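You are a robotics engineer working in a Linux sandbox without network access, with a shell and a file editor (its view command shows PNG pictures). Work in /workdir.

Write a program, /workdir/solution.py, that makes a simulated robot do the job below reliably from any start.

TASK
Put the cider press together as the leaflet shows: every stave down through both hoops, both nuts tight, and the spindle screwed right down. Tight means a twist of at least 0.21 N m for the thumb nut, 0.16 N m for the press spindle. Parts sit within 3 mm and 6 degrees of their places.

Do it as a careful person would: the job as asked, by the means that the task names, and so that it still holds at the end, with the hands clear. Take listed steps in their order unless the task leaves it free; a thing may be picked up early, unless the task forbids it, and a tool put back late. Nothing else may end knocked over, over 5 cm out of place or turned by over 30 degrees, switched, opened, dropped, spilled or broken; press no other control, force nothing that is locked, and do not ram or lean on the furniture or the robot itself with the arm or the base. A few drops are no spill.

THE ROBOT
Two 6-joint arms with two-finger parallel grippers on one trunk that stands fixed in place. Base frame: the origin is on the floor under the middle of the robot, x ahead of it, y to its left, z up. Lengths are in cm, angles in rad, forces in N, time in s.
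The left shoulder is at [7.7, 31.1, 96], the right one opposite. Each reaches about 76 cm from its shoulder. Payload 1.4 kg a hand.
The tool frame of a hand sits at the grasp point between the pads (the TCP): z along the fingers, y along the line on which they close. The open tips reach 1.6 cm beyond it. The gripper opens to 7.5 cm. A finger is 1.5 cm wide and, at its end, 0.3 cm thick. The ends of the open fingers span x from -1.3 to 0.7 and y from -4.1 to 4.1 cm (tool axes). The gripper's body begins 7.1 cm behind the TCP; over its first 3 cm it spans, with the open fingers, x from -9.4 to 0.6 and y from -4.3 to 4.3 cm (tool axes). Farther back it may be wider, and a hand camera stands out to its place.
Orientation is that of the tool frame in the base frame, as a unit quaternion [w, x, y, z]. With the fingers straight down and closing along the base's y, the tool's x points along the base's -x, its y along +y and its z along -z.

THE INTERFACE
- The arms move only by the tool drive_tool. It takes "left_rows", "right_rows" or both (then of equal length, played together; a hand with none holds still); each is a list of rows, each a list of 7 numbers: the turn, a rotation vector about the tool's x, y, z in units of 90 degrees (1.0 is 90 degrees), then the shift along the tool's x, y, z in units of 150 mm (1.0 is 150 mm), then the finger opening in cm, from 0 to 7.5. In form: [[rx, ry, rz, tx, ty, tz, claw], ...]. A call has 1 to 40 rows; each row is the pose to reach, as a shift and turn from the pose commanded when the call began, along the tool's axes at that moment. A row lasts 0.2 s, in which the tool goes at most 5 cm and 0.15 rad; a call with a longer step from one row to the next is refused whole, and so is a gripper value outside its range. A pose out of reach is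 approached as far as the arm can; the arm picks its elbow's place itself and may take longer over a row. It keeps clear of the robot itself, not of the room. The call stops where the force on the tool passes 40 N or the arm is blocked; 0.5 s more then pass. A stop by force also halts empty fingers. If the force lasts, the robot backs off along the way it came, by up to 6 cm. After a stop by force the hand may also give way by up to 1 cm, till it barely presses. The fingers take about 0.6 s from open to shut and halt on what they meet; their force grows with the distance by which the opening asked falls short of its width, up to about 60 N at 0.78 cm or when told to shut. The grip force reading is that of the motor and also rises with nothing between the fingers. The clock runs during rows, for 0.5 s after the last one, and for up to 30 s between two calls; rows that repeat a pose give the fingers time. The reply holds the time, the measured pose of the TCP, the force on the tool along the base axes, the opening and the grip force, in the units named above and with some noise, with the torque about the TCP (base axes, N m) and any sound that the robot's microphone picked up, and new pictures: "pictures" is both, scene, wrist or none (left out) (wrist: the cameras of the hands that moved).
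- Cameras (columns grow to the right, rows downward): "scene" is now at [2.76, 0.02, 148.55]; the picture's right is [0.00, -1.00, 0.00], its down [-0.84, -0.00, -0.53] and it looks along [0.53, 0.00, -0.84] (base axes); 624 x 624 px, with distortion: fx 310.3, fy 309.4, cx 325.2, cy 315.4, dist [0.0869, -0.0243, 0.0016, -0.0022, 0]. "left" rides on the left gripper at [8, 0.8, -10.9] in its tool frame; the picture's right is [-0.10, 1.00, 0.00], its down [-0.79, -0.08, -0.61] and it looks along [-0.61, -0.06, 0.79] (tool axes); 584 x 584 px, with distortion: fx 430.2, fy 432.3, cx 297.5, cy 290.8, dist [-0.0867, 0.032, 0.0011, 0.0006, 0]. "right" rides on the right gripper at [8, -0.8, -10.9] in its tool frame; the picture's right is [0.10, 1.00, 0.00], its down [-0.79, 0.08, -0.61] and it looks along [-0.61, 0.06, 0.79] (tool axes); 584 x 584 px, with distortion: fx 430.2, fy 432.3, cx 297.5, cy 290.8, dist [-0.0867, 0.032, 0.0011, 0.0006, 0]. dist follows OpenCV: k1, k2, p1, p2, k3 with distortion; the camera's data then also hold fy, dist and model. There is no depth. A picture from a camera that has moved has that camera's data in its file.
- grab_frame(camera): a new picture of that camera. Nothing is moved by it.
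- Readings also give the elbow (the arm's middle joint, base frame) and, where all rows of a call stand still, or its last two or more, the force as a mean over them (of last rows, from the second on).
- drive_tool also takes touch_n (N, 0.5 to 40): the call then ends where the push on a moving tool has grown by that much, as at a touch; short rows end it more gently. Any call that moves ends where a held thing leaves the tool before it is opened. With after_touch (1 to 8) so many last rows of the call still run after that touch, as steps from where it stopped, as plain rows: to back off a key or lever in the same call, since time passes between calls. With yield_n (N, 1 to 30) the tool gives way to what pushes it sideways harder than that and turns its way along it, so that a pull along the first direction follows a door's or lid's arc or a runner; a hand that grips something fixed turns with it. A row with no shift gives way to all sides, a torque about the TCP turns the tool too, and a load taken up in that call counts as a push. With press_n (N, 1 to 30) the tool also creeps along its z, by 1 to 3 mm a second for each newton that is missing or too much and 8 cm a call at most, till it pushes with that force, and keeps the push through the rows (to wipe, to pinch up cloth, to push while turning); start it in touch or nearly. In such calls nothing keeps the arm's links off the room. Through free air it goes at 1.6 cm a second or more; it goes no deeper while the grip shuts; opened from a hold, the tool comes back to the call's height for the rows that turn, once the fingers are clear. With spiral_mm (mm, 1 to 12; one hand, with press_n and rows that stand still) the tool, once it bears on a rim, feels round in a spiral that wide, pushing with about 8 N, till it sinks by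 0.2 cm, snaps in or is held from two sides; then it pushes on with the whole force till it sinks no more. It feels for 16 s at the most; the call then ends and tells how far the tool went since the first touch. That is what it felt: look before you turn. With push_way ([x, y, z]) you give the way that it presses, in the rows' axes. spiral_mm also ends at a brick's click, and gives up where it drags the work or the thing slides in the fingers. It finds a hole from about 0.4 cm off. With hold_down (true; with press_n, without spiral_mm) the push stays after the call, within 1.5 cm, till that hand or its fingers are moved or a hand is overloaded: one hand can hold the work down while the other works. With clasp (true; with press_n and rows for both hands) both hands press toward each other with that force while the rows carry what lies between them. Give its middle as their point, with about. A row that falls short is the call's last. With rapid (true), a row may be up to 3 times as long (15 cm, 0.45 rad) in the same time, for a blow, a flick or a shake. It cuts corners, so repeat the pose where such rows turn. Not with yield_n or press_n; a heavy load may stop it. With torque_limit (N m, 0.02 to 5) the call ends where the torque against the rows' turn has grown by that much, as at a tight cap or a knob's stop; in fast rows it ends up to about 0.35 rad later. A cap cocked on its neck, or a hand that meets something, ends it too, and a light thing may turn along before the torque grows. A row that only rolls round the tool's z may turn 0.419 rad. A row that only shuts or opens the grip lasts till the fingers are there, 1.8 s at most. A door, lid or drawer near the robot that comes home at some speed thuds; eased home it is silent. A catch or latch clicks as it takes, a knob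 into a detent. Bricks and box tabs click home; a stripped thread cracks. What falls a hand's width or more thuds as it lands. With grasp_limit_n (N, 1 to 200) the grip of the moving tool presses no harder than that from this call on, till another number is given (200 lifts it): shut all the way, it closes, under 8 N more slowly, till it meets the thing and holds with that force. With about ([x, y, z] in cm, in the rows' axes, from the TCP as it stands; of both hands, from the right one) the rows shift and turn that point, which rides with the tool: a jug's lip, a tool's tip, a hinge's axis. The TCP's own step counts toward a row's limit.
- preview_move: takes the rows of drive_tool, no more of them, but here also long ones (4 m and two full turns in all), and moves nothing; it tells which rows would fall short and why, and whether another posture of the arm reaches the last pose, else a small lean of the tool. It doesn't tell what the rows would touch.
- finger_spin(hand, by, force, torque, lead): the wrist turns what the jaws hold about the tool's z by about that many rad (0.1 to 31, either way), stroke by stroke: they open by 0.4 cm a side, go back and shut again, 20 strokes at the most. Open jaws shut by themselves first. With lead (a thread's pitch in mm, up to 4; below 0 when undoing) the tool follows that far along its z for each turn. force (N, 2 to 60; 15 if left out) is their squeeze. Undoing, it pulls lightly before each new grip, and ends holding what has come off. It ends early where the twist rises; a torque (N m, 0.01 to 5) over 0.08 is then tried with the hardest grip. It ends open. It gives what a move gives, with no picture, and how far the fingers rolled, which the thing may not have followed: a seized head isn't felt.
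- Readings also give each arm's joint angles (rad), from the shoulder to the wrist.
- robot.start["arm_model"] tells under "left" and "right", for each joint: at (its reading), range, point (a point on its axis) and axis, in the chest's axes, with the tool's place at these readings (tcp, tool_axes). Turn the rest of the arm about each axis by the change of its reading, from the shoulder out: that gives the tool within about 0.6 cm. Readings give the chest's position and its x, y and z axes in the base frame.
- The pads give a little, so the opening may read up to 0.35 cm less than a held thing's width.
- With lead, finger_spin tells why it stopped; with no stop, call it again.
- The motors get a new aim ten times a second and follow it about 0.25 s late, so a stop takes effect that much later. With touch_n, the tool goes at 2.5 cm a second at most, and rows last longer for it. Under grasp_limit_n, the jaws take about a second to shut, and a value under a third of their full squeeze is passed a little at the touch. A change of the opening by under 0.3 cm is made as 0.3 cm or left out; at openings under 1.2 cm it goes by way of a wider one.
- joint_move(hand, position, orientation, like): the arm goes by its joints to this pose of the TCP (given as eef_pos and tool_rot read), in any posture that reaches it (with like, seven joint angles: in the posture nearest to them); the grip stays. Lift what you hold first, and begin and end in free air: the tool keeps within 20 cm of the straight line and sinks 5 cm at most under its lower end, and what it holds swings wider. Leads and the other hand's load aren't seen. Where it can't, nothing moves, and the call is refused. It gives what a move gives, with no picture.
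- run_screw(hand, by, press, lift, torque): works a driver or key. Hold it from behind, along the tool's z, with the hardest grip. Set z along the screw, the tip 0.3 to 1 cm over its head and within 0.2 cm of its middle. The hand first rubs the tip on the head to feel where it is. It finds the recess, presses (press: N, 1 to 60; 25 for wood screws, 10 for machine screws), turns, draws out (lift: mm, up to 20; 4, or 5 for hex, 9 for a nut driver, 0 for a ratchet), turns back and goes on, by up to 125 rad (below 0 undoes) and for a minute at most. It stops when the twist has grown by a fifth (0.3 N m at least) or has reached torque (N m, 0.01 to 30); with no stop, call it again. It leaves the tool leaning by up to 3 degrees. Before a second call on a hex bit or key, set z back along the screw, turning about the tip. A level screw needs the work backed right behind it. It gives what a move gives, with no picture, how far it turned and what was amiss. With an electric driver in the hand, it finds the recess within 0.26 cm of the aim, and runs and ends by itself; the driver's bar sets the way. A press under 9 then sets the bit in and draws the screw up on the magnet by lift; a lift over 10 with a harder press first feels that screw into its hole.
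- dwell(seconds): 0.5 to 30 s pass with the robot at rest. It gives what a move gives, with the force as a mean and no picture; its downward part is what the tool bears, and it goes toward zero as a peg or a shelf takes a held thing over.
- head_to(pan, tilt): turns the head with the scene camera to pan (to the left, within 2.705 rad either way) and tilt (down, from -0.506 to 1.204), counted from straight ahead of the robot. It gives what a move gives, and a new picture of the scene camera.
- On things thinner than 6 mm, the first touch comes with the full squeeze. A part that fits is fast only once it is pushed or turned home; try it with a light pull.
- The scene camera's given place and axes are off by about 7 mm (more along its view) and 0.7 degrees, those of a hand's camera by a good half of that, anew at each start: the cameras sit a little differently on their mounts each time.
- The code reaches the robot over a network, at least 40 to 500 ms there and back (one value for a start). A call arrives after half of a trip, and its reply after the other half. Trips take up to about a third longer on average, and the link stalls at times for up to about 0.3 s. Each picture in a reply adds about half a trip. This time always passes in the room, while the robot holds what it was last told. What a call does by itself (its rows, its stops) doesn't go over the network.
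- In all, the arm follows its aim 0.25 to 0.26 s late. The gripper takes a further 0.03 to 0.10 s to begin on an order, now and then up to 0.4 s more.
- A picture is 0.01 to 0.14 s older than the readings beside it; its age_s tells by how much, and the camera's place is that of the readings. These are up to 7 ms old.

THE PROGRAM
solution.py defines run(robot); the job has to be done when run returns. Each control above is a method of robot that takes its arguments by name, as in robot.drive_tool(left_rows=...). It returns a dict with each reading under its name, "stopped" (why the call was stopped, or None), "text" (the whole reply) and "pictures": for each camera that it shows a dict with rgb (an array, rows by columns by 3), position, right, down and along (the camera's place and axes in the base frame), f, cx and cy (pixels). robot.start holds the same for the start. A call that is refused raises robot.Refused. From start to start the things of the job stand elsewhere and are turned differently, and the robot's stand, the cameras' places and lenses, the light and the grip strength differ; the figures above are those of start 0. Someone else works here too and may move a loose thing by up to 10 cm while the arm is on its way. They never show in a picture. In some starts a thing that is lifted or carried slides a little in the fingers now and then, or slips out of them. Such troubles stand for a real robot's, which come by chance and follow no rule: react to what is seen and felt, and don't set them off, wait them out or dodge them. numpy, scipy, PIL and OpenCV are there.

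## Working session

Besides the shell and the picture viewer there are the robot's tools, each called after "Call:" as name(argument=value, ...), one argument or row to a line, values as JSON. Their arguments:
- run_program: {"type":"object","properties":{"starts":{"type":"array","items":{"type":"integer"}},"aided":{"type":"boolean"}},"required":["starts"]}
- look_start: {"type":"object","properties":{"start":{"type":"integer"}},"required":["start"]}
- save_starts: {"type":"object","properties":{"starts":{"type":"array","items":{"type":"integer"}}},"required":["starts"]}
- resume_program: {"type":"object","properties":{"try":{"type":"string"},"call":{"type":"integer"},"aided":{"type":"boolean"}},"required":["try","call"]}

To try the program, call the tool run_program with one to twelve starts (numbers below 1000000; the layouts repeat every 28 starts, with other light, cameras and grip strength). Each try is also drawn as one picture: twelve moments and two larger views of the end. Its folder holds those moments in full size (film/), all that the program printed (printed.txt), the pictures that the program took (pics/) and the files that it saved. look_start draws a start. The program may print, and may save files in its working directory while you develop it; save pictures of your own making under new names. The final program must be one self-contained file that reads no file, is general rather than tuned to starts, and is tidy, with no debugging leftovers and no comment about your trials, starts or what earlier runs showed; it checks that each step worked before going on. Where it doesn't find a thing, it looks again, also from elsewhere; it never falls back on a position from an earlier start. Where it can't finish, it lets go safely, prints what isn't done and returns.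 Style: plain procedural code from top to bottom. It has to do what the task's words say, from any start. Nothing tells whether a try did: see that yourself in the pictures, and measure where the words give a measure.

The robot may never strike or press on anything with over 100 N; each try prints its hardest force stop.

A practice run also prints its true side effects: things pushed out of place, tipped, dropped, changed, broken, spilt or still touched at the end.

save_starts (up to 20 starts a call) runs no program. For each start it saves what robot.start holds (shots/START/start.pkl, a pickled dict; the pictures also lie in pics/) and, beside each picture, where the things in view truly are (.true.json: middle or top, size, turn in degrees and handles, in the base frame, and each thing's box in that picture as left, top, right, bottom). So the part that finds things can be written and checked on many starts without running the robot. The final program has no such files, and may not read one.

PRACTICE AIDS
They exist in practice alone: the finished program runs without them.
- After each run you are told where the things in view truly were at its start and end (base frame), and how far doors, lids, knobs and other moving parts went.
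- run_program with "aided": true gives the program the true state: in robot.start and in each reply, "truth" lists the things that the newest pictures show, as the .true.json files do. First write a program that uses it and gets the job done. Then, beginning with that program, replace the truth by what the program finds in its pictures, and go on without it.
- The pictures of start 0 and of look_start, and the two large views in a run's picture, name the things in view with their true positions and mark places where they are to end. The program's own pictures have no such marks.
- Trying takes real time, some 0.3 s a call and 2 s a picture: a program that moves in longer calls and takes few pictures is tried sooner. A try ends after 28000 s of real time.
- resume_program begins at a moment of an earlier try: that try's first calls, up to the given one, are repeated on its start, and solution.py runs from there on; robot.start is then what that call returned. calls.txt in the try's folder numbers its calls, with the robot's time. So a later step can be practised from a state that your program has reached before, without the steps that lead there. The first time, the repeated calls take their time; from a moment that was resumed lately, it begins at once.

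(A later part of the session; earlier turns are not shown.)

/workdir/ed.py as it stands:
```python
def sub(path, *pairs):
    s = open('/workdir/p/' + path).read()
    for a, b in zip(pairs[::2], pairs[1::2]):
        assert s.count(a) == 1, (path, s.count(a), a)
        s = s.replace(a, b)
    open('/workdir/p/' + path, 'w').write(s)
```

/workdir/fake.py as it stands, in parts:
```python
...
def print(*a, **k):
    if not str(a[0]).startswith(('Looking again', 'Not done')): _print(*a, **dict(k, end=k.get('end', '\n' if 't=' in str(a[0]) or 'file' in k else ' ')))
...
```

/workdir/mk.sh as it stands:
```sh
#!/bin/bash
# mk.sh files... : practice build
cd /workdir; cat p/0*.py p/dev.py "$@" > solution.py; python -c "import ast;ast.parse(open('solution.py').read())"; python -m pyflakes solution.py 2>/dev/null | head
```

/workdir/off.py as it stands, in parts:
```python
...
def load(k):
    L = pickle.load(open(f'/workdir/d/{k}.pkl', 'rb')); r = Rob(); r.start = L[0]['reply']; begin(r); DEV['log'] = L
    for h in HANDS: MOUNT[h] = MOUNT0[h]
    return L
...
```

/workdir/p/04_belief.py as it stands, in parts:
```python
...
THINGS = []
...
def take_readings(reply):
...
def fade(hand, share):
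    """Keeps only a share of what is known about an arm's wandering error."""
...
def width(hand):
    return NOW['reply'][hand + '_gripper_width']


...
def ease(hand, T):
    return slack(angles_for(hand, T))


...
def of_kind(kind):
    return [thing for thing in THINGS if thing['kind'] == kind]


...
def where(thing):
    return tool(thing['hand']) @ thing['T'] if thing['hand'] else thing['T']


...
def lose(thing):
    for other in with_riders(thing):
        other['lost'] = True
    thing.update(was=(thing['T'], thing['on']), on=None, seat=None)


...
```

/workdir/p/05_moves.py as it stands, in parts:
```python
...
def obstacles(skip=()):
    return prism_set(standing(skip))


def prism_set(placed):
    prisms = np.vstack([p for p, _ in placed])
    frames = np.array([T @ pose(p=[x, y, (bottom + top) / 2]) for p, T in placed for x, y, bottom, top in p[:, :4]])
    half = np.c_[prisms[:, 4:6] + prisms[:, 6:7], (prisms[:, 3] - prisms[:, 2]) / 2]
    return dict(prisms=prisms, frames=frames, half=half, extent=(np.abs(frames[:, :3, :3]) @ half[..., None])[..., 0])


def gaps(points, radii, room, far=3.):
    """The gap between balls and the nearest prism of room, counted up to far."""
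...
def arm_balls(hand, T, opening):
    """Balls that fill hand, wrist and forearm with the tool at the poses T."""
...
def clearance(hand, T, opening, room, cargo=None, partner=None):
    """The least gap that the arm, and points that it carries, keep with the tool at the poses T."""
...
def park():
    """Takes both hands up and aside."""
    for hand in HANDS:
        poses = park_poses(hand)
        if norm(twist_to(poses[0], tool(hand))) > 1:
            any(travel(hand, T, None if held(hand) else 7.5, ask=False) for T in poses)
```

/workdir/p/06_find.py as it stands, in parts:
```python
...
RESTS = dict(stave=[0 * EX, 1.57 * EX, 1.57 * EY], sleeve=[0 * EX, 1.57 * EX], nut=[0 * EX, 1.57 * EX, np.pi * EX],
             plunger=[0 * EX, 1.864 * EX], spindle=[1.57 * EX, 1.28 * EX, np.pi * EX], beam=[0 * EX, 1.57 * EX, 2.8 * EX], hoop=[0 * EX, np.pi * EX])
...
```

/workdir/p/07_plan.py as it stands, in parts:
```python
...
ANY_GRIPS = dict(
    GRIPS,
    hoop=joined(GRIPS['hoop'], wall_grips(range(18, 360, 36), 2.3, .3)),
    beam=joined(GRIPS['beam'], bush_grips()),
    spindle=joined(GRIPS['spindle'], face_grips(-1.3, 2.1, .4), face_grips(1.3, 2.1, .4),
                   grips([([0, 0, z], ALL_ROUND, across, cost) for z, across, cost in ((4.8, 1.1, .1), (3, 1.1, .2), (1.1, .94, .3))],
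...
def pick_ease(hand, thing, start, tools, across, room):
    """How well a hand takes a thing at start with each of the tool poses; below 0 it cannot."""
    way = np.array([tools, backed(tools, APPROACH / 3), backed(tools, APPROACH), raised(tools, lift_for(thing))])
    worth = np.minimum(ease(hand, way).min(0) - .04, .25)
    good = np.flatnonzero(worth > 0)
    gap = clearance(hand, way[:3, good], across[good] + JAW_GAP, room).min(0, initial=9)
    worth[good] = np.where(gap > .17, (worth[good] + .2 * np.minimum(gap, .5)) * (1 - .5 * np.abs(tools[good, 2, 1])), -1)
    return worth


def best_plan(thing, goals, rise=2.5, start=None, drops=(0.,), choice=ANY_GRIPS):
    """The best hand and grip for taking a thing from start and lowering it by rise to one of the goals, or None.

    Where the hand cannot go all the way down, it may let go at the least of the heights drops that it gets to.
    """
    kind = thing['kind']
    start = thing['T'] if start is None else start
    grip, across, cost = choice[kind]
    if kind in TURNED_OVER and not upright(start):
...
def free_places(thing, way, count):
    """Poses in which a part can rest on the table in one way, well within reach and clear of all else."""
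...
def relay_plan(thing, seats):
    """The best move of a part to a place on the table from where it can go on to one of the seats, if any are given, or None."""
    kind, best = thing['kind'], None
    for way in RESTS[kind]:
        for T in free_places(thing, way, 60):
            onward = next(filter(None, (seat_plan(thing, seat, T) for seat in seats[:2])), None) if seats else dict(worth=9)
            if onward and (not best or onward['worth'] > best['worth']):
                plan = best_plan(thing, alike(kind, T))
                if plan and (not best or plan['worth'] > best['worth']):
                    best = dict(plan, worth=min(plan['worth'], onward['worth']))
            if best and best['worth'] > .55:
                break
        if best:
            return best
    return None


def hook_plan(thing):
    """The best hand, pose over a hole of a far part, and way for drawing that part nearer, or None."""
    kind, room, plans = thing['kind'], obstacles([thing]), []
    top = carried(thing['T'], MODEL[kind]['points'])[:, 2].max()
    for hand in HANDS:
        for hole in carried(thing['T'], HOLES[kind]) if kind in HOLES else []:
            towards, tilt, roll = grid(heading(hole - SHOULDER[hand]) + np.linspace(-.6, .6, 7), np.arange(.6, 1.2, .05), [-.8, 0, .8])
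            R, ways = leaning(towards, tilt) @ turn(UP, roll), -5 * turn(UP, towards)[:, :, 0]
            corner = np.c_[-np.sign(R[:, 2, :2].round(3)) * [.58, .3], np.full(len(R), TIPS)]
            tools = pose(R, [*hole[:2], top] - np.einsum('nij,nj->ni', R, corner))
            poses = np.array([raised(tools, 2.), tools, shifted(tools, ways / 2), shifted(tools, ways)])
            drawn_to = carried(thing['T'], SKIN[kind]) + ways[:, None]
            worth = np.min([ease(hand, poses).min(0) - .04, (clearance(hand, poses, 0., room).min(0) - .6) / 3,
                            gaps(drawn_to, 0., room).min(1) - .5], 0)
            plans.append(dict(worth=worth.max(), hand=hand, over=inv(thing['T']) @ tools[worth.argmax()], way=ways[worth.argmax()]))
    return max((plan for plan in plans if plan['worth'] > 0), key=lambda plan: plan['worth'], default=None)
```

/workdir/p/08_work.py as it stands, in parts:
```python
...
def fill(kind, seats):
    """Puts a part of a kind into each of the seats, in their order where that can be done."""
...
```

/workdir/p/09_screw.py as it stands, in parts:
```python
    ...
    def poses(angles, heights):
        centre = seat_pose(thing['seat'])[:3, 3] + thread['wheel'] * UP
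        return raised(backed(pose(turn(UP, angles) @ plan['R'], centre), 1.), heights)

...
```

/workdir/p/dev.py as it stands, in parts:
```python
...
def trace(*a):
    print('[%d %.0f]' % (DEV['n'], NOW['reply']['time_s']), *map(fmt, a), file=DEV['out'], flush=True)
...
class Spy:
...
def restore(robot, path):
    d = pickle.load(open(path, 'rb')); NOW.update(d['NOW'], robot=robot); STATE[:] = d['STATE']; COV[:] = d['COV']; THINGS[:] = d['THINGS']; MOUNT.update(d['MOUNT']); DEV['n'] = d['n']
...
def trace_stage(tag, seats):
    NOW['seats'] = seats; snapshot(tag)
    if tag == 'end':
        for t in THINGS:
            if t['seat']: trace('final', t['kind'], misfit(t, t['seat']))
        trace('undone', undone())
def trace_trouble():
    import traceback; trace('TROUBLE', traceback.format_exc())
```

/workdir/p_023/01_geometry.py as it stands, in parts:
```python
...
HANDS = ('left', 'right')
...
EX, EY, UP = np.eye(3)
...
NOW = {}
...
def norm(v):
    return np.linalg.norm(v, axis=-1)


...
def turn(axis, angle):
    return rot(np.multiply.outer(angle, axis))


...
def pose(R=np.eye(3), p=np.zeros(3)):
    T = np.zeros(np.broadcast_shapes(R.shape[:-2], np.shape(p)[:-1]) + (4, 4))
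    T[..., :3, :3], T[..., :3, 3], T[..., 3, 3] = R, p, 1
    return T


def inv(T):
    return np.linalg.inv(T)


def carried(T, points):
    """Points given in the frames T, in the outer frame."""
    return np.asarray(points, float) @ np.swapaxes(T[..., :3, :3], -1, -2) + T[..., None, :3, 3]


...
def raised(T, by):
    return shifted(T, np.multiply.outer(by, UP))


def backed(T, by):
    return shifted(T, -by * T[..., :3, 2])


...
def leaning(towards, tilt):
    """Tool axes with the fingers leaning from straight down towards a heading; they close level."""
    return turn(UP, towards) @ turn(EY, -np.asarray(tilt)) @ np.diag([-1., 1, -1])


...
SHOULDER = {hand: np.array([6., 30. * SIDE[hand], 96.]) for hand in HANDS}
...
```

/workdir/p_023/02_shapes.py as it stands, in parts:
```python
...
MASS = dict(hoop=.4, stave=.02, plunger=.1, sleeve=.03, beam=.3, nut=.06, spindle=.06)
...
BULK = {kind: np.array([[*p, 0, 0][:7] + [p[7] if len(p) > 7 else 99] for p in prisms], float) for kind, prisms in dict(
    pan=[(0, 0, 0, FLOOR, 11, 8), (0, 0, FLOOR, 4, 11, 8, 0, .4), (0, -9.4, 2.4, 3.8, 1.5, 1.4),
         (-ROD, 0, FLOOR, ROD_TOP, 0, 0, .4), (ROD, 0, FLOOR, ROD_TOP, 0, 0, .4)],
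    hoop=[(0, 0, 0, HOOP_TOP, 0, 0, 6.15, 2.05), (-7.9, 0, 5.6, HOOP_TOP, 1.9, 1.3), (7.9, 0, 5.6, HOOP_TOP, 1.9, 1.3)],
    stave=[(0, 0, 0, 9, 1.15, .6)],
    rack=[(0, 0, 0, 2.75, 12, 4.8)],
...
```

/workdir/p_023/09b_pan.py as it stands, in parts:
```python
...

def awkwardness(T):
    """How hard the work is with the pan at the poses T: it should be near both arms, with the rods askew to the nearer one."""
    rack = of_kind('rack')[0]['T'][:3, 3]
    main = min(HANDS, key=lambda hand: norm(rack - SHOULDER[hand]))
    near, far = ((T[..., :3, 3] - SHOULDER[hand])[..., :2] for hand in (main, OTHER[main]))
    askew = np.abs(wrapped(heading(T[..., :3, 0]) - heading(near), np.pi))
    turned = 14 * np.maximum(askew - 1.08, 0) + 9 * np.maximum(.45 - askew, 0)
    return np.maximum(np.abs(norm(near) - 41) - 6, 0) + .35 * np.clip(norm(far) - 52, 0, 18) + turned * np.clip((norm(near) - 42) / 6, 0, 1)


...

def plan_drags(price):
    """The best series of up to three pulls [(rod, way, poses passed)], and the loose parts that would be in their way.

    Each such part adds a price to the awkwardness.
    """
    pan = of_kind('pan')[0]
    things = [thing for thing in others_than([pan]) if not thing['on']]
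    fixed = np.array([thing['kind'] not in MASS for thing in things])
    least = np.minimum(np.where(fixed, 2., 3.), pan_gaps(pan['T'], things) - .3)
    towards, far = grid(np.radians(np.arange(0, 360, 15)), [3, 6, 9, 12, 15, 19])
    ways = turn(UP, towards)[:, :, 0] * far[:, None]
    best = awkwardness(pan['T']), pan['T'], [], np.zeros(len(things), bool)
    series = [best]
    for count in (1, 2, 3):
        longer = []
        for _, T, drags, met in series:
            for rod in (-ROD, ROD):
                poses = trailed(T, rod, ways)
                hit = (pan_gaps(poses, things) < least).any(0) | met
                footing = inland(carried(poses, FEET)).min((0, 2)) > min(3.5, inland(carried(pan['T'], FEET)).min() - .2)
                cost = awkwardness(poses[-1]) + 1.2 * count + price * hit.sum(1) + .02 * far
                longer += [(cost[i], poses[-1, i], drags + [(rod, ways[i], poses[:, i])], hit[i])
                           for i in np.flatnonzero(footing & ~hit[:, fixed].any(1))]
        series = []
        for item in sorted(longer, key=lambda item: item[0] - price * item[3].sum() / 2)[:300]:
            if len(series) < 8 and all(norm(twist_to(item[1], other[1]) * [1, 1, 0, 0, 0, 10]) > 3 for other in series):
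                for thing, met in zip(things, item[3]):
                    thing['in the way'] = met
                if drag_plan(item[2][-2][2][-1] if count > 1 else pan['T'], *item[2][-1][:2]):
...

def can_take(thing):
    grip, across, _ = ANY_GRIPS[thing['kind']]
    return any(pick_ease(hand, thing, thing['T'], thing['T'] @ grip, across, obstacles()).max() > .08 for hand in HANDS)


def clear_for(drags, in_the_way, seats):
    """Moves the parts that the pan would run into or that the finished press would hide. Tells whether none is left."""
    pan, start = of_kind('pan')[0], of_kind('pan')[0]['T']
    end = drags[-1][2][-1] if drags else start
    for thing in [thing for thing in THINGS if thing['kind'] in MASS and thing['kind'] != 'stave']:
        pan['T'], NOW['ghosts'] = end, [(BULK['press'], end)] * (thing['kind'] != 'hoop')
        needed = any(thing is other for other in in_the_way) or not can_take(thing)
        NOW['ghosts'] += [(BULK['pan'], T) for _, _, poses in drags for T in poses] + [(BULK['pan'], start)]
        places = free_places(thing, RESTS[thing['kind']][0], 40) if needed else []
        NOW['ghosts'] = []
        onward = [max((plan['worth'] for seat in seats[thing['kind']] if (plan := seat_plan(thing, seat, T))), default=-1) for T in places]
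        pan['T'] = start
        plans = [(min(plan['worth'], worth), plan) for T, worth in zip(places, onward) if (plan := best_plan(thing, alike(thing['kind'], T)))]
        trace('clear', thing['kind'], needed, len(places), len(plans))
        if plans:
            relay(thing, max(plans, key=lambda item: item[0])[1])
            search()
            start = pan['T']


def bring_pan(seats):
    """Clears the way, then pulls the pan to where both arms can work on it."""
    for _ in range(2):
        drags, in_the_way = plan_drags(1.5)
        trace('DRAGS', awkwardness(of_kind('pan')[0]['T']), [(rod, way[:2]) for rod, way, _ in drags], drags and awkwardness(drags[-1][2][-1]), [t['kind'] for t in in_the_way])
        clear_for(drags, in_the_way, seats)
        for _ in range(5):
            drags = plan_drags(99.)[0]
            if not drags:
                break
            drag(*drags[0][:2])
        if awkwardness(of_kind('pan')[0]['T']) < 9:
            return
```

```bash
cd /workdir && export OMP_NUM_THREADS=1; cat > t12.py <<'E'
from off import *
load(0)
for k, kind in ((4, 'spindle'), (9, 'hoop'), (14, 'nut'), (26, 'beam')):
    TH, NOW['table'], NOW['walls'] = pickle.load(open(f'd/things{k}.pkl', 'rb')); THINGS[:] = [t for t in TH if not t['lost'] and t['kind'] not in ('stave', 'pan')]; [t.update(was=None, tries=0) for t in THINGS]
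    t = max(of_kind(kind), key=lambda t: min(norm(t['T'][:3, 3] - SHOULDER[h]) for h in HANDS)); grip, across, cost = ANY_GRIPS[kind]; tools = t['T'] @ grip
    print(k, kind, t['T'][:3, 3], t['T'][:3, 2], [b['T'][:3, 3] for b in of_kind('block')])
    for h in HANDS:
        way = np.array([tools, backed(tools, 2), backed(tools, 6), raised(tools, 2.)]); e = ease(h, way).min(0)
        for jg in (1.3, .7):
            g = clearance(h, way[:3], across + jg, obstacles()).min(0)
            o = np.argsort(-np.minimum(g, (e - .02) * 20))[:3]
            print('  ', h, jg, [(i, '%.2f' % across[i], 'e%.2f g%.2f tilt%.0f incl%.2f' % (e[i], g[i], np.degrees(np.arccos(-tools[i, 2, 2])), tools[i, 2, 1])) for i in o])
E
python t12.py
```

```text
4 spindle [74.78 15.38 76.31] [-0.83 0.55 0.00] [array([73.56, 23.06, 74.00])]
   left 1.3 [(np.int64(124), '4.64', 'e0.34 g0.07 tilt41 incl0.50'), (np.int64(125), '4.64', 'e0.64 g0.03 tilt47 incl0.50'), (np.int64(126), '4.64', 'e0.84 g-0.03 tilt52 incl0.50')]
   left 0.7 [(np.int64(125), '4.64', 'e0.64 g0.20 tilt47 incl0.50'), (np.int64(124), '4.64', 'e0.34 g0.14 tilt41 incl0.50'), (np.int64(126), '4.64', 'e0.84 g0.13 tilt52 incl0.50')]
   right 1.3 [(np.int64(2760), '0.94', 'e-0.22 g-1.33 tilt47 incl0.50'), (np.int64(937), '1.56', 'e-0.22 g0.18 tilt18 incl0.00'), (np.int64(1417), '1.56', 'e-0.22 g0.34 tilt18 incl0.00')]
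   right 0.7 [(np.int64(2760), '0.94', 'e-0.22 g-1.17 tilt47 incl0.50'), (np.int64(937), '1.56', 'e-0.22 g0.28 tilt18 incl0.00'), (np.int64(1417), '1.56', 'e-0.22 g0.34 tilt18 incl0.00')]
9 hoop [77.11 -29.06 73.95] [0.01 -0.00 1.00] [array([74.11, 23.94, 73.99])]
   left 1.3 [(np.int64(561), '2.30', 'e-0.22 g-0.81 tilt38 incl0.01'), (np.int64(933), '2.30', 'e-0.22 g-0.81 tilt38 incl-0.01'), (np.int64(160), '1.98', 'e-0.22 g-0.24 tilt23 incl-0.01')]
   left 0.7 [(np.int64(561), '2.30', 'e-0.22 g-0.81 tilt38 incl0.01'), (np.int64(933), '2.30', 'e-0.22 g-0.81 tilt38 incl-0.01'), (np.int64(160), '1.98', 'e-0.22 g-0.32 tilt23 incl-0.01')]
   right 1.3 [(np.int64(18), '1.98', 'e0.17 g0.12 tilt55 incl0.00'), (np.int64(794), '2.30', 'e0.10 g0.09 tilt57 incl-0.00'), (np.int64(19), '1.98', 'e0.30 g0.09 tilt57 incl0.00')]
   right 0.7 [(np.int64(18), '1.98', 'e0.17 g-0.11 tilt55 incl0.00'), (np.int64(794), '2.30', 'e0.10 g-0.16 tilt57 incl-0.00'), (np.int64(19), '1.98', 'e0.30 g-0.16 tilt57 incl0.00')]
14 nut [67.85 -67.62 74.00] [-0.00 -0.00 1.00] [array([72.22, 2.37, 74.00])]
   left 1.3 [(np.int64(687), '3.00', 'e-0.22 g0.36 tilt22 incl0.00'), (np.int64(33), '3.00', 'e-0.22 g-0.82 tilt45 incl0.00'), (np.int64(563), '3.00', 'e-0.22 g0.36 tilt23 incl0.00')]
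   left 0.7 [(np.int64(687), '3.00', 'e-0.22 g0.36 tilt22 incl0.00'), (np.int64(33), '3.00', 'e-0.22 g-0.82 tilt45 incl0.00'), (np.int64(563), '3.00', 'e-0.22 g0.36 tilt23 incl0.00')]
   right 1.3 [(np.int64(702), '3.00', 'e0.04 g-2.03 tilt60 incl0.00'), (np.int64(672), '3.00', 'e0.06 g-2.72 tilt62 incl0.00'), (np.int64(703), '3.00', 'e0.18 g-2.72 tilt63 incl0.00')]
   right 0.7 [(np.int64(702), '3.00', 'e0.04 g-2.03 tilt60 incl0.00'), (np.int64(672), '3.00', 'e0.06 g-2.72 tilt62 incl0.00'), (np.int64(703), '3.00', 'e0.18 g-2.72 tilt63 incl0.00')]
26 beam [65.58 68.25 73.98] [-0.00 0.00 1.00] [array([55.55, 51.72, 74.00])]
   left 1.3 [(np.int64(436), '2.40', 'e0.09 g0.22 tilt55 incl-0.00'), (np.int64(437), '2.40', 'e0.24 g0.11 tilt57 incl-0.00'), (np.int64(425), '2.40', 'e0.06 g0.11 tilt57 incl-0.00')]
   left 0.7 [(np.int64(436), '2.40', 'e0.09 g0.22 tilt55 incl-0.00'), (np.int64(437), '2.40', 'e0.24 g0.11 tilt57 incl-0.00'), (np.int64(425), '2.40', 'e0.06 g0.11 tilt57 incl-0.00')]
   right 1.3 [(np.int64(129), '3.20', 'e-0.22 g0.34 tilt23 incl-0.00'), (np.int64(5), '3.20', 'e-0.22 g0.34 tilt23 incl-0.00'), (np.int64(67), '3.20', 'e-0.22 g0.35 tilt23 incl-0.00')]
   right 0.7 [(np.int64(129), '3.20', 'e-0.22 g0.34 tilt23 incl-0.00'), (np.int64(5), '3.20', 'e-0.22 g0.34 tilt23 incl-0.00'), (np.int64(67), '3.20', 'e-0.22 g0.35 tilt23 incl-0.00')]
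```

```bash
cd /workdir && export OMP_NUM_THREADS=1; python - <<'E'
from ed import sub
sub('07_plan.py', """    worth[good] = np.where(gap > .17, (worth[good] + .2 * np.minimum(gap, .5)) *""", """    worth[good] = np.where(gap > max(.17 - .1 * thing['tries'], -.1), (worth[good] + .2 * np.clip(gap, 0, .5)) *""",
'''"""How well a hand takes a thing at start with each of the tool poses; below 0 it cannot."""''',
'''"""How well a hand takes a thing at start with each of the tool poses; below 0 it cannot.

    The more often a thing has been tried, the less room the fingers ask for.
    """''',
'''def best_plan(''', '''def best_pick(thing):
    grip, across, _ = ANY_GRIPS[thing['kind']]
    return max(pick_ease(hand, thing, thing['T'], thing['T'] @ grip, across, obstacles()).max() for hand in HANDS)


def best_plan(''',
"    for way in RESTS[kind]:\n        for T in free_places(thing, way, 60):", "    for way in RESTS[kind] if best_pick(thing) > 0 else []:\n        for T in free_places(thing, way, 60):",
"ways = leaning(towards, tilt) @ turn(UP, roll), -5 *", "ways = leaning(towards, tilt) @ turn(UP, roll), -7 *")
sub('09b_pan.py', '''def can_take(thing):
    grip, across, _ = ANY_GRIPS[thing['kind']]
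    return any(pick_ease(hand, thing, thing['T'], thing['T'] @ grip, across, obstacles()).max() > .08 for hand in HANDS)


''', '', "not can_take(thing)", "best_pick(thing) < .08",
"""        places = free_places(thing, RESTS[thing['kind']][0], 40) if needed else []
        NOW['ghosts'] = []
""", """        places = free_places(thing, RESTS[thing['kind']][0], 40) if needed else []
        NOW['ghosts'], pan['T'] = [], start
        places, pan['T'] = places if needed and best_pick(thing) > 0 else [], end
""")
E
cat > fk.sh <<'E'
#!/bin/bash
# fk.sh layouts... : fake on two cores
cd /workdir; export OMP_NUM_THREADS=1
printf '%s\n' "$@" | xargs -P 2 -I{} sh -c 'timeout 900 python fake.py {} > /tmp/fk_{}.txt 2>&1; cat /tmp/fk_{}.txt | tr -d "\n" | cut -c1-330; echo'
E
chmod +x fk.sh; ./fk.sh 4 7 11 14 9
```

```text
7 The press is put together.    t=1055 calls=392 pics=208 cpu=49 awk 7.3 drags 2 fetch 0 relays ['spindle', 'beam', 'nut'] minworth 0.15 drops ['1.2'] strokes ['70', '200', '70', '120'] fell [] reach 0

4 The press is put together.    t=1120 calls=391 pics=211 cpu=81 awk 4.3 drags 4 fetch 0 relays ['plunger', 'beam', 'spindle'] minworth 0.38 drops ['1.2'] strokes ['160', '160', '160', '130'] fell [] reach 0

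11 The press is put together.    t=1049 calls=334 pics=194 cpu=49 awk 6.3 drags 0 fetch 0 relays ['beam', 'spindle'] minworth 0.51 drops [] strokes ['160', '200', '170', '200'] fell [] reach 0

14 Stopped: I cannot reach to put in the spindle    t=872 calls=341 pics=199 cpu=48 awk 13.7 drags 1 fetch 1 relays ['beam'] minworth 0.07 drops ['1.8', '1.2', '0.6'] strokes ['80', '200', '80'] fell [] reach 0

9 The press is put together.    t=1138 calls=395 pics=211 cpu=113 awk 3.8 drags 3 fetch 0 relays ['beam', 'plunger', 'sleeve', 'hoop'] minworth 0.60 drops ['1.2'] strokes ['130', '180', '130', '140'] fell [] reach 0
```

```bash
cd /workdir && grep -e clear -e DRAG -e RELAY -e FETCH -e PLAN -e STROKE f/fake14.txt | cut -c1-150 | head -60
```

```text
[2 6] DRAGS 20.62 ((-8.50 [-5.80 1.55])) 14.17 ()
[2 6] clear hoop False 0 0
[2 6] clear beam False 0 0
[2 6] clear plunger False 0 0
[2 6] clear spindle True 0 0
[2 6] clear sleeve False 0 0
[2 6] clear sleeve False 0 0
[2 6] clear nut True 0 0
[2 6] clear nut False 0 0
[2 6] DRAG -8.50 [-5.80 1.55 0.00] (right 0.02)
[13 35] DRAGS 13.66 () () ()
[13 35] clear hoop False 0 0
[13 35] clear beam False 0 0
[13 35] clear plunger False 0 0
[13 35] clear spindle True 0 0
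[13 35] clear sleeve False 0 0
[13 35] clear sleeve False 0 0
[13 35] clear nut True 0 0
[13 35] clear nut False 0 0
[13 35] PLAN hoop right 0.85 1.98 0.00 44.79
[25 66] PLAN stave right 0.07 2.30 1.80 29.77
[38 100] PLAN stave right 0.85 2.30 0.00 47.26
[51 134] PLAN stave left 0.72 2.30 0.00 57.52
[64 170] PLAN stave right 0.87 1.20 0.00 29.79
[77 203] PLAN stave left 0.69 1.20 0.00 49.81
[90 239] PLAN stave left 0.86 2.30 0.00 45.02
[102 268] PLAN stave left 0.61 2.30 1.20 37.37
[115 305] PLAN stave left 0.84 1.20 0.00 49.94
[126 332] PLAN stave left 0.71 1.20 0.00 47.59
[137 357] PLAN stave left 0.70 1.20 0.60 44.81
[148 384] PLAN plunger right 0.92 2.38 0.00 22.25
[161 420] PLAN sleeve right 0.92 1.96 0.00 22.35
[173 449] PLAN sleeve right 0.88 1.96 0.00 44.77
[185 478] RELAY beam left 0.42 [67.97 25.43 73.99] [61.19 35.65 74.00]
[193 496] PLAN beam left 0.36 3.20 1.90 47.27
[206 530] PLAN nut right 0.81 3.00 0.72 14.75
[219 564] FETCH nut right 0.26 [-5.98 3.64 -0.00]
[225 580] PLAN nut right 0.64 3.00 0.72 44.77
[237 605] STROKES nut right 80.00
[287 728] STROKES nut right 200.54
[313 822] STROKES nut right 80.00
```

View /workdir/v/fake14.png

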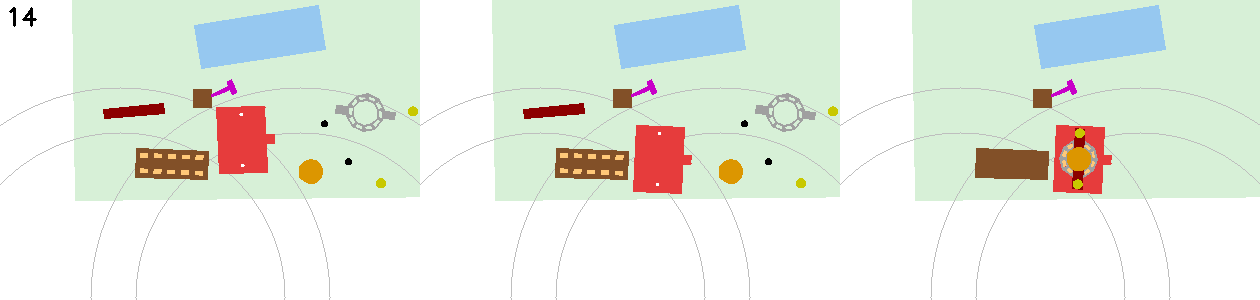

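```bash
cd /workdir && export OMP_NUM_THREADS=1; python - <<'E'
from ed import sub
sub('07_plan.py', '''def best_pick(thing):
    grip, across, _ = ANY_GRIPS[thing['kind']]
    return max(pick_ease(hand, thing, thing['T'], thing['T'] @ grip, across, obstacles()).max() for hand in HANDS)
''', '''def best_pick(thing, skip=()):
    """How well a part can be taken at best, were some things not there, and the balls that the arm then fills."""
    grip, across, _ = ANY_GRIPS[thing['kind']]
    worth = np.array([pick_ease(hand, thing, thing['T'], thing['T'] @ grip, across, obstacles(skip)) for hand in HANDS])
    h, g = np.unravel_index(worth.argmax(), worth.shape)
    return worth[h, g], arm_balls(HANDS[h], thing['T'] @ grip[g], across[g])
''', "if best_pick(thing) > 0 else", "if best_pick(thing)[0] > 0 else")
sub('09b_pan.py', "best_pick(thing) < .08", "best_pick(thing)[0] < .08", "best_pick(thing) > 0", "best_pick(thing)[0] > 0",
'''def awkwardness(T):
    """How hard the work is with the pan at the poses T: it should be near both arms, with the rods askew to the nearer one."""
''', '''def awkwardness(T, reaches=()):
    """How hard the work is with the pan at the poses T.

    It should be near both arms, with the rods askew to the nearer one, and clear of an arm that reaches past it.
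    """
''',
"""    return np.maximum(np.abs(norm(near) - 41) - 6, 0) + .35 * np.clip(norm(far) - 52, 0, 18) + turned * np.clip((norm(near) - 42) / 6, 0, 1)
""", """    cost = np.maximum(np.abs(norm(near) - 41) - 6, 0) + .35 * np.clip(norm(far) - 52, 0, 18) + turned * np.clip((norm(near) - 42) / 6, 0, 1)
    for points, radii in reaches:
        cost = cost + 8 * np.maximum(2.5 - gaps(carried(inv(T), points), radii, prism_set([(BULK['pan'], np.eye(4))])).min(-1), 0)
    return cost
""",
"def plan_drags(price):", "def plan_drags(price, reaches):",
"best = awkwardness(pan['T']), pan['T']", "best = awkwardness(pan['T'], reaches), pan['T']",
"cost = awkwardness(poses[-1]) + 1.2", "cost = awkwardness(poses[-1], reaches) + 1.2",
'''    """Moves the parts that the pan would run into or that the finished press would hide. Tells whether none is left."""''',
'''    """Moves the parts that the pan would run into or that the finished press would hide."""''',
"""    for thing in [thing for thing in THINGS if thing['kind'] in MASS and thing['kind'] != 'stave']:
""", """    for thing in single_parts():
""",
'''def clear_for(''', '''def single_parts():
    return [thing for thing in THINGS if thing['kind'] in MASS and thing['kind'] != 'stave']


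def clear_for(''',
'''    """Clears the way, then pulls the pan to where both arms can work on it."""
    for _ in range(2):
        drags, in_the_way = plan_drags(1.5)
''', '''    """Clears the way and pulls the pan off any part that it hides, and then to where both arms can work on it."""
    pan = of_kind('pan')[0]
    for _ in range(3):
        picks = [best_pick(thing, [pan]) for thing in single_parts() if best_pick(thing)[0] < 0]
        reaches = [balls for worth, balls in picks if worth > 0]
        drags, in_the_way = plan_drags(1.5, reaches)
''', "plan_drags(99.)[0]", "plan_drags(99., reaches)[0]",
"""        if awkwardness(of_kind('pan')[0]['T']) < 9:
            return""", """        if not reaches and (awkwardness(pan['T']) < 9 or not in_the_way):
            return""",
"trace('DRAGS', ", "trace('DRAGS', len(reaches), ")
E
./fk.sh 14 17; grep -e clear -e DRAG -e RELAY -e FETCH  f/fake14.txt | grep -v False | cut -c1-150 | head -60
```

```text
17 The press is put together.    t=1045 calls=384 pics=202 cpu=39 awk 9.9 drags 2 fetch 0 relays ['beam'] minworth 0.48 drops ['1.8', '0.6'] strokes ['70', '200', '70', '120'] fell [] reach 0

14 The press is put together.    t=1156 calls=408 pics=212 cpu=81 awk 13.2 drags 4 fetch 1 relays ['plunger', 'spindle', 'beam'] minworth 0.18 drops ['1.8', '1.8', '1.2', '0.6'] strokes ['140', '200', '140', '150'] fell [] reach 0

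[2 6] DRAGS 1 20.62 ((-8.50 [0.00 -15.00]) (-8.50 [-4.24 4.24]) (8.50 [0.00 -3.00])) 22.13 (plunger)
[2 6] clear plunger True 40 25
[2 6] RELAY plunger right 0.92 [47.78 -33.58 74.00] [46.91 -65.58 74.00]
[10 25] clear nut True 0 0
[10 25] DRAG -8.50 [0.00 -15.00 0.00] (right 0.02)
[20 53] DRAG -8.50 [4.24 -4.24 0.00] (right 0.02)
[30 75] DRAG 8.50 [-13.44 13.44 0.00] (right 0.02)
[40 101] DRAGS 0 14.87 ((-8.50 [-3.00 0.00])) 13.48 ()
[40 101] clear spindle True 40 14
[40 101] RELAY spindle right 0.10 [73.16 -0.49 76.30] [49.94 -32.89 76.29]
[48 125] clear nut True 0 0
[48 125] DRAG -8.50 [-3.00 0.00 0.00] (left 0.02)
[240 661] RELAY beam left 0.19 [67.97 25.43 73.99] [56.70 31.00 74.00]
[273 735] FETCH nut right 0.26 [-5.98 3.64 -0.00]
```

```bash
cd /workdir && cat >> p/dev.py <<'E'
def resync(robot, path):
    restore(robot, path)
    for t in THINGS: t.setdefault('tries', 0)
    take_readings(robot.start)
    for h in HANDS: NOW['command'][h] = NOW['reading'][h]; NOW['calm'][h] = 0; NOW['opening'][h] = max(width(h), .1); fade(h, 0.)
    return NOW['seats']
def attempt(f):
    try: f()
    except (RuntimeError, InterruptedError) as e: print('Stopped', e); trace_trouble()
    park(); trace_stage('end', NOW['seats'])
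E
cat > p/x7.py <<'E'
def run(robot):
    robot = Spy(robot); seats = resync(robot, '/workdir/runs/023_start1/snap_sleeve.pkl')
    t = of_kind('beam')[0]; t['T'] = pose(t['T'][:3, :3], [60, 45, 74]); lose(t)
    attempt(lambda: fill('beam', seats['beam']))
E
./mk.sh p/x7.py; SLIP=.1 nohup ./fk.sh $(seq 0 27) > /tmp/fk_all.txt 2>&1 &
```

```text
(no output)
```

Call:
resume_program(
  try="023_start1",
  call=402,
  aided=true,
)

```text
start 1: the program ran to its end; ended at 948 s after 41 calls; force stops 0; side effects: none; picture: runs/024_start1/film.png
truly, at the start (base frame, cm): press pan middle [54.4, 4.3, 83.0], turned 176.0 degrees; hoop frame middle [69.4, -21.5, 77.1], turned -83.0 degrees; stave middle [49.2, 44.0, 79.1], turned -92.0 degrees; stave middle [49.0, 39.4, 79.1], turned -92.0 degrees; stave middle [48.9, 34.8, 79.1], turned -92.0 degrees; stave middle [48.8, 30.2, 79.1], turned -92.0 degrees; stave middle [48.6, 25.6, 79.1], turned -92.0 degrees; stave middle [54.4, 43.9, 79.1], turned -92.0 degrees; stave middle [54.2, 39.3, 79.1], turned -92.0 degrees; stave middle [54.1, 34.7, 79.1], turned -92.0 degrees; stave middle [54.0, 30.1, 79.1], turned -92.0 degrees; stave middle [53.8, 25.5, 79.1], turned -92.0 degrees; wooden plunger middle [44.9, -36.3, 79.2], turned 137.0 degrees; crossbeam middle [72.2, 43.3, 75.1], turned 80.0 degrees; spacer sleeve middle [72.1, -1.1, 76.8], turned 12.0 degrees; spacer sleeve middle [58.4, -15.6, 76.8], turned 165.0 degrees
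truly, at the end (base frame, cm): press pan middle [54.4, 4.3, 83.0], turned 176.0 degrees; hoop frame middle [54.4, 2.9, 80.1], turned -4.0 degrees; stave middle [49.4, 3.3, 81.5], turned 86.0 degrees; stave middle [58.6, 5.5, 81.5], turned 122.0 degrees; stave middle [50.6, 6.1, 81.5], turned -130.0 degrees; stave middle [55.6, -1.9, 81.5], turned -166.0 degrees; stave middle [58.2, -0.4, 81.5], turned -130.0 degrees; stave middle [52.5, -1.7, 81.5], turned 158.0 degrees; stave middle [50.1, 0.3, 81.5], turned 122.0 degrees; stave middle [56.2, 7.5, 81.5], turned 158.0 degrees; stave middle [59.3, 2.6, 81.5], turned -95.0 degrees; stave middle [53.1, 7.8, 81.5], turned 14.0 degrees; wooden plunger middle [54.3, 2.9, 82.2], turned 147.0 degrees; crossbeam middle [62.6, 41.3, 76.9], turned 150.0 degrees; spacer sleeve middle [45.9, 3.5, 86.0], turned -24.0 degrees; spacer sleeve middle [62.8, 2.3, 86.0], turned 164.0 degrees
Stopped I cannot reach to put in the beam
```

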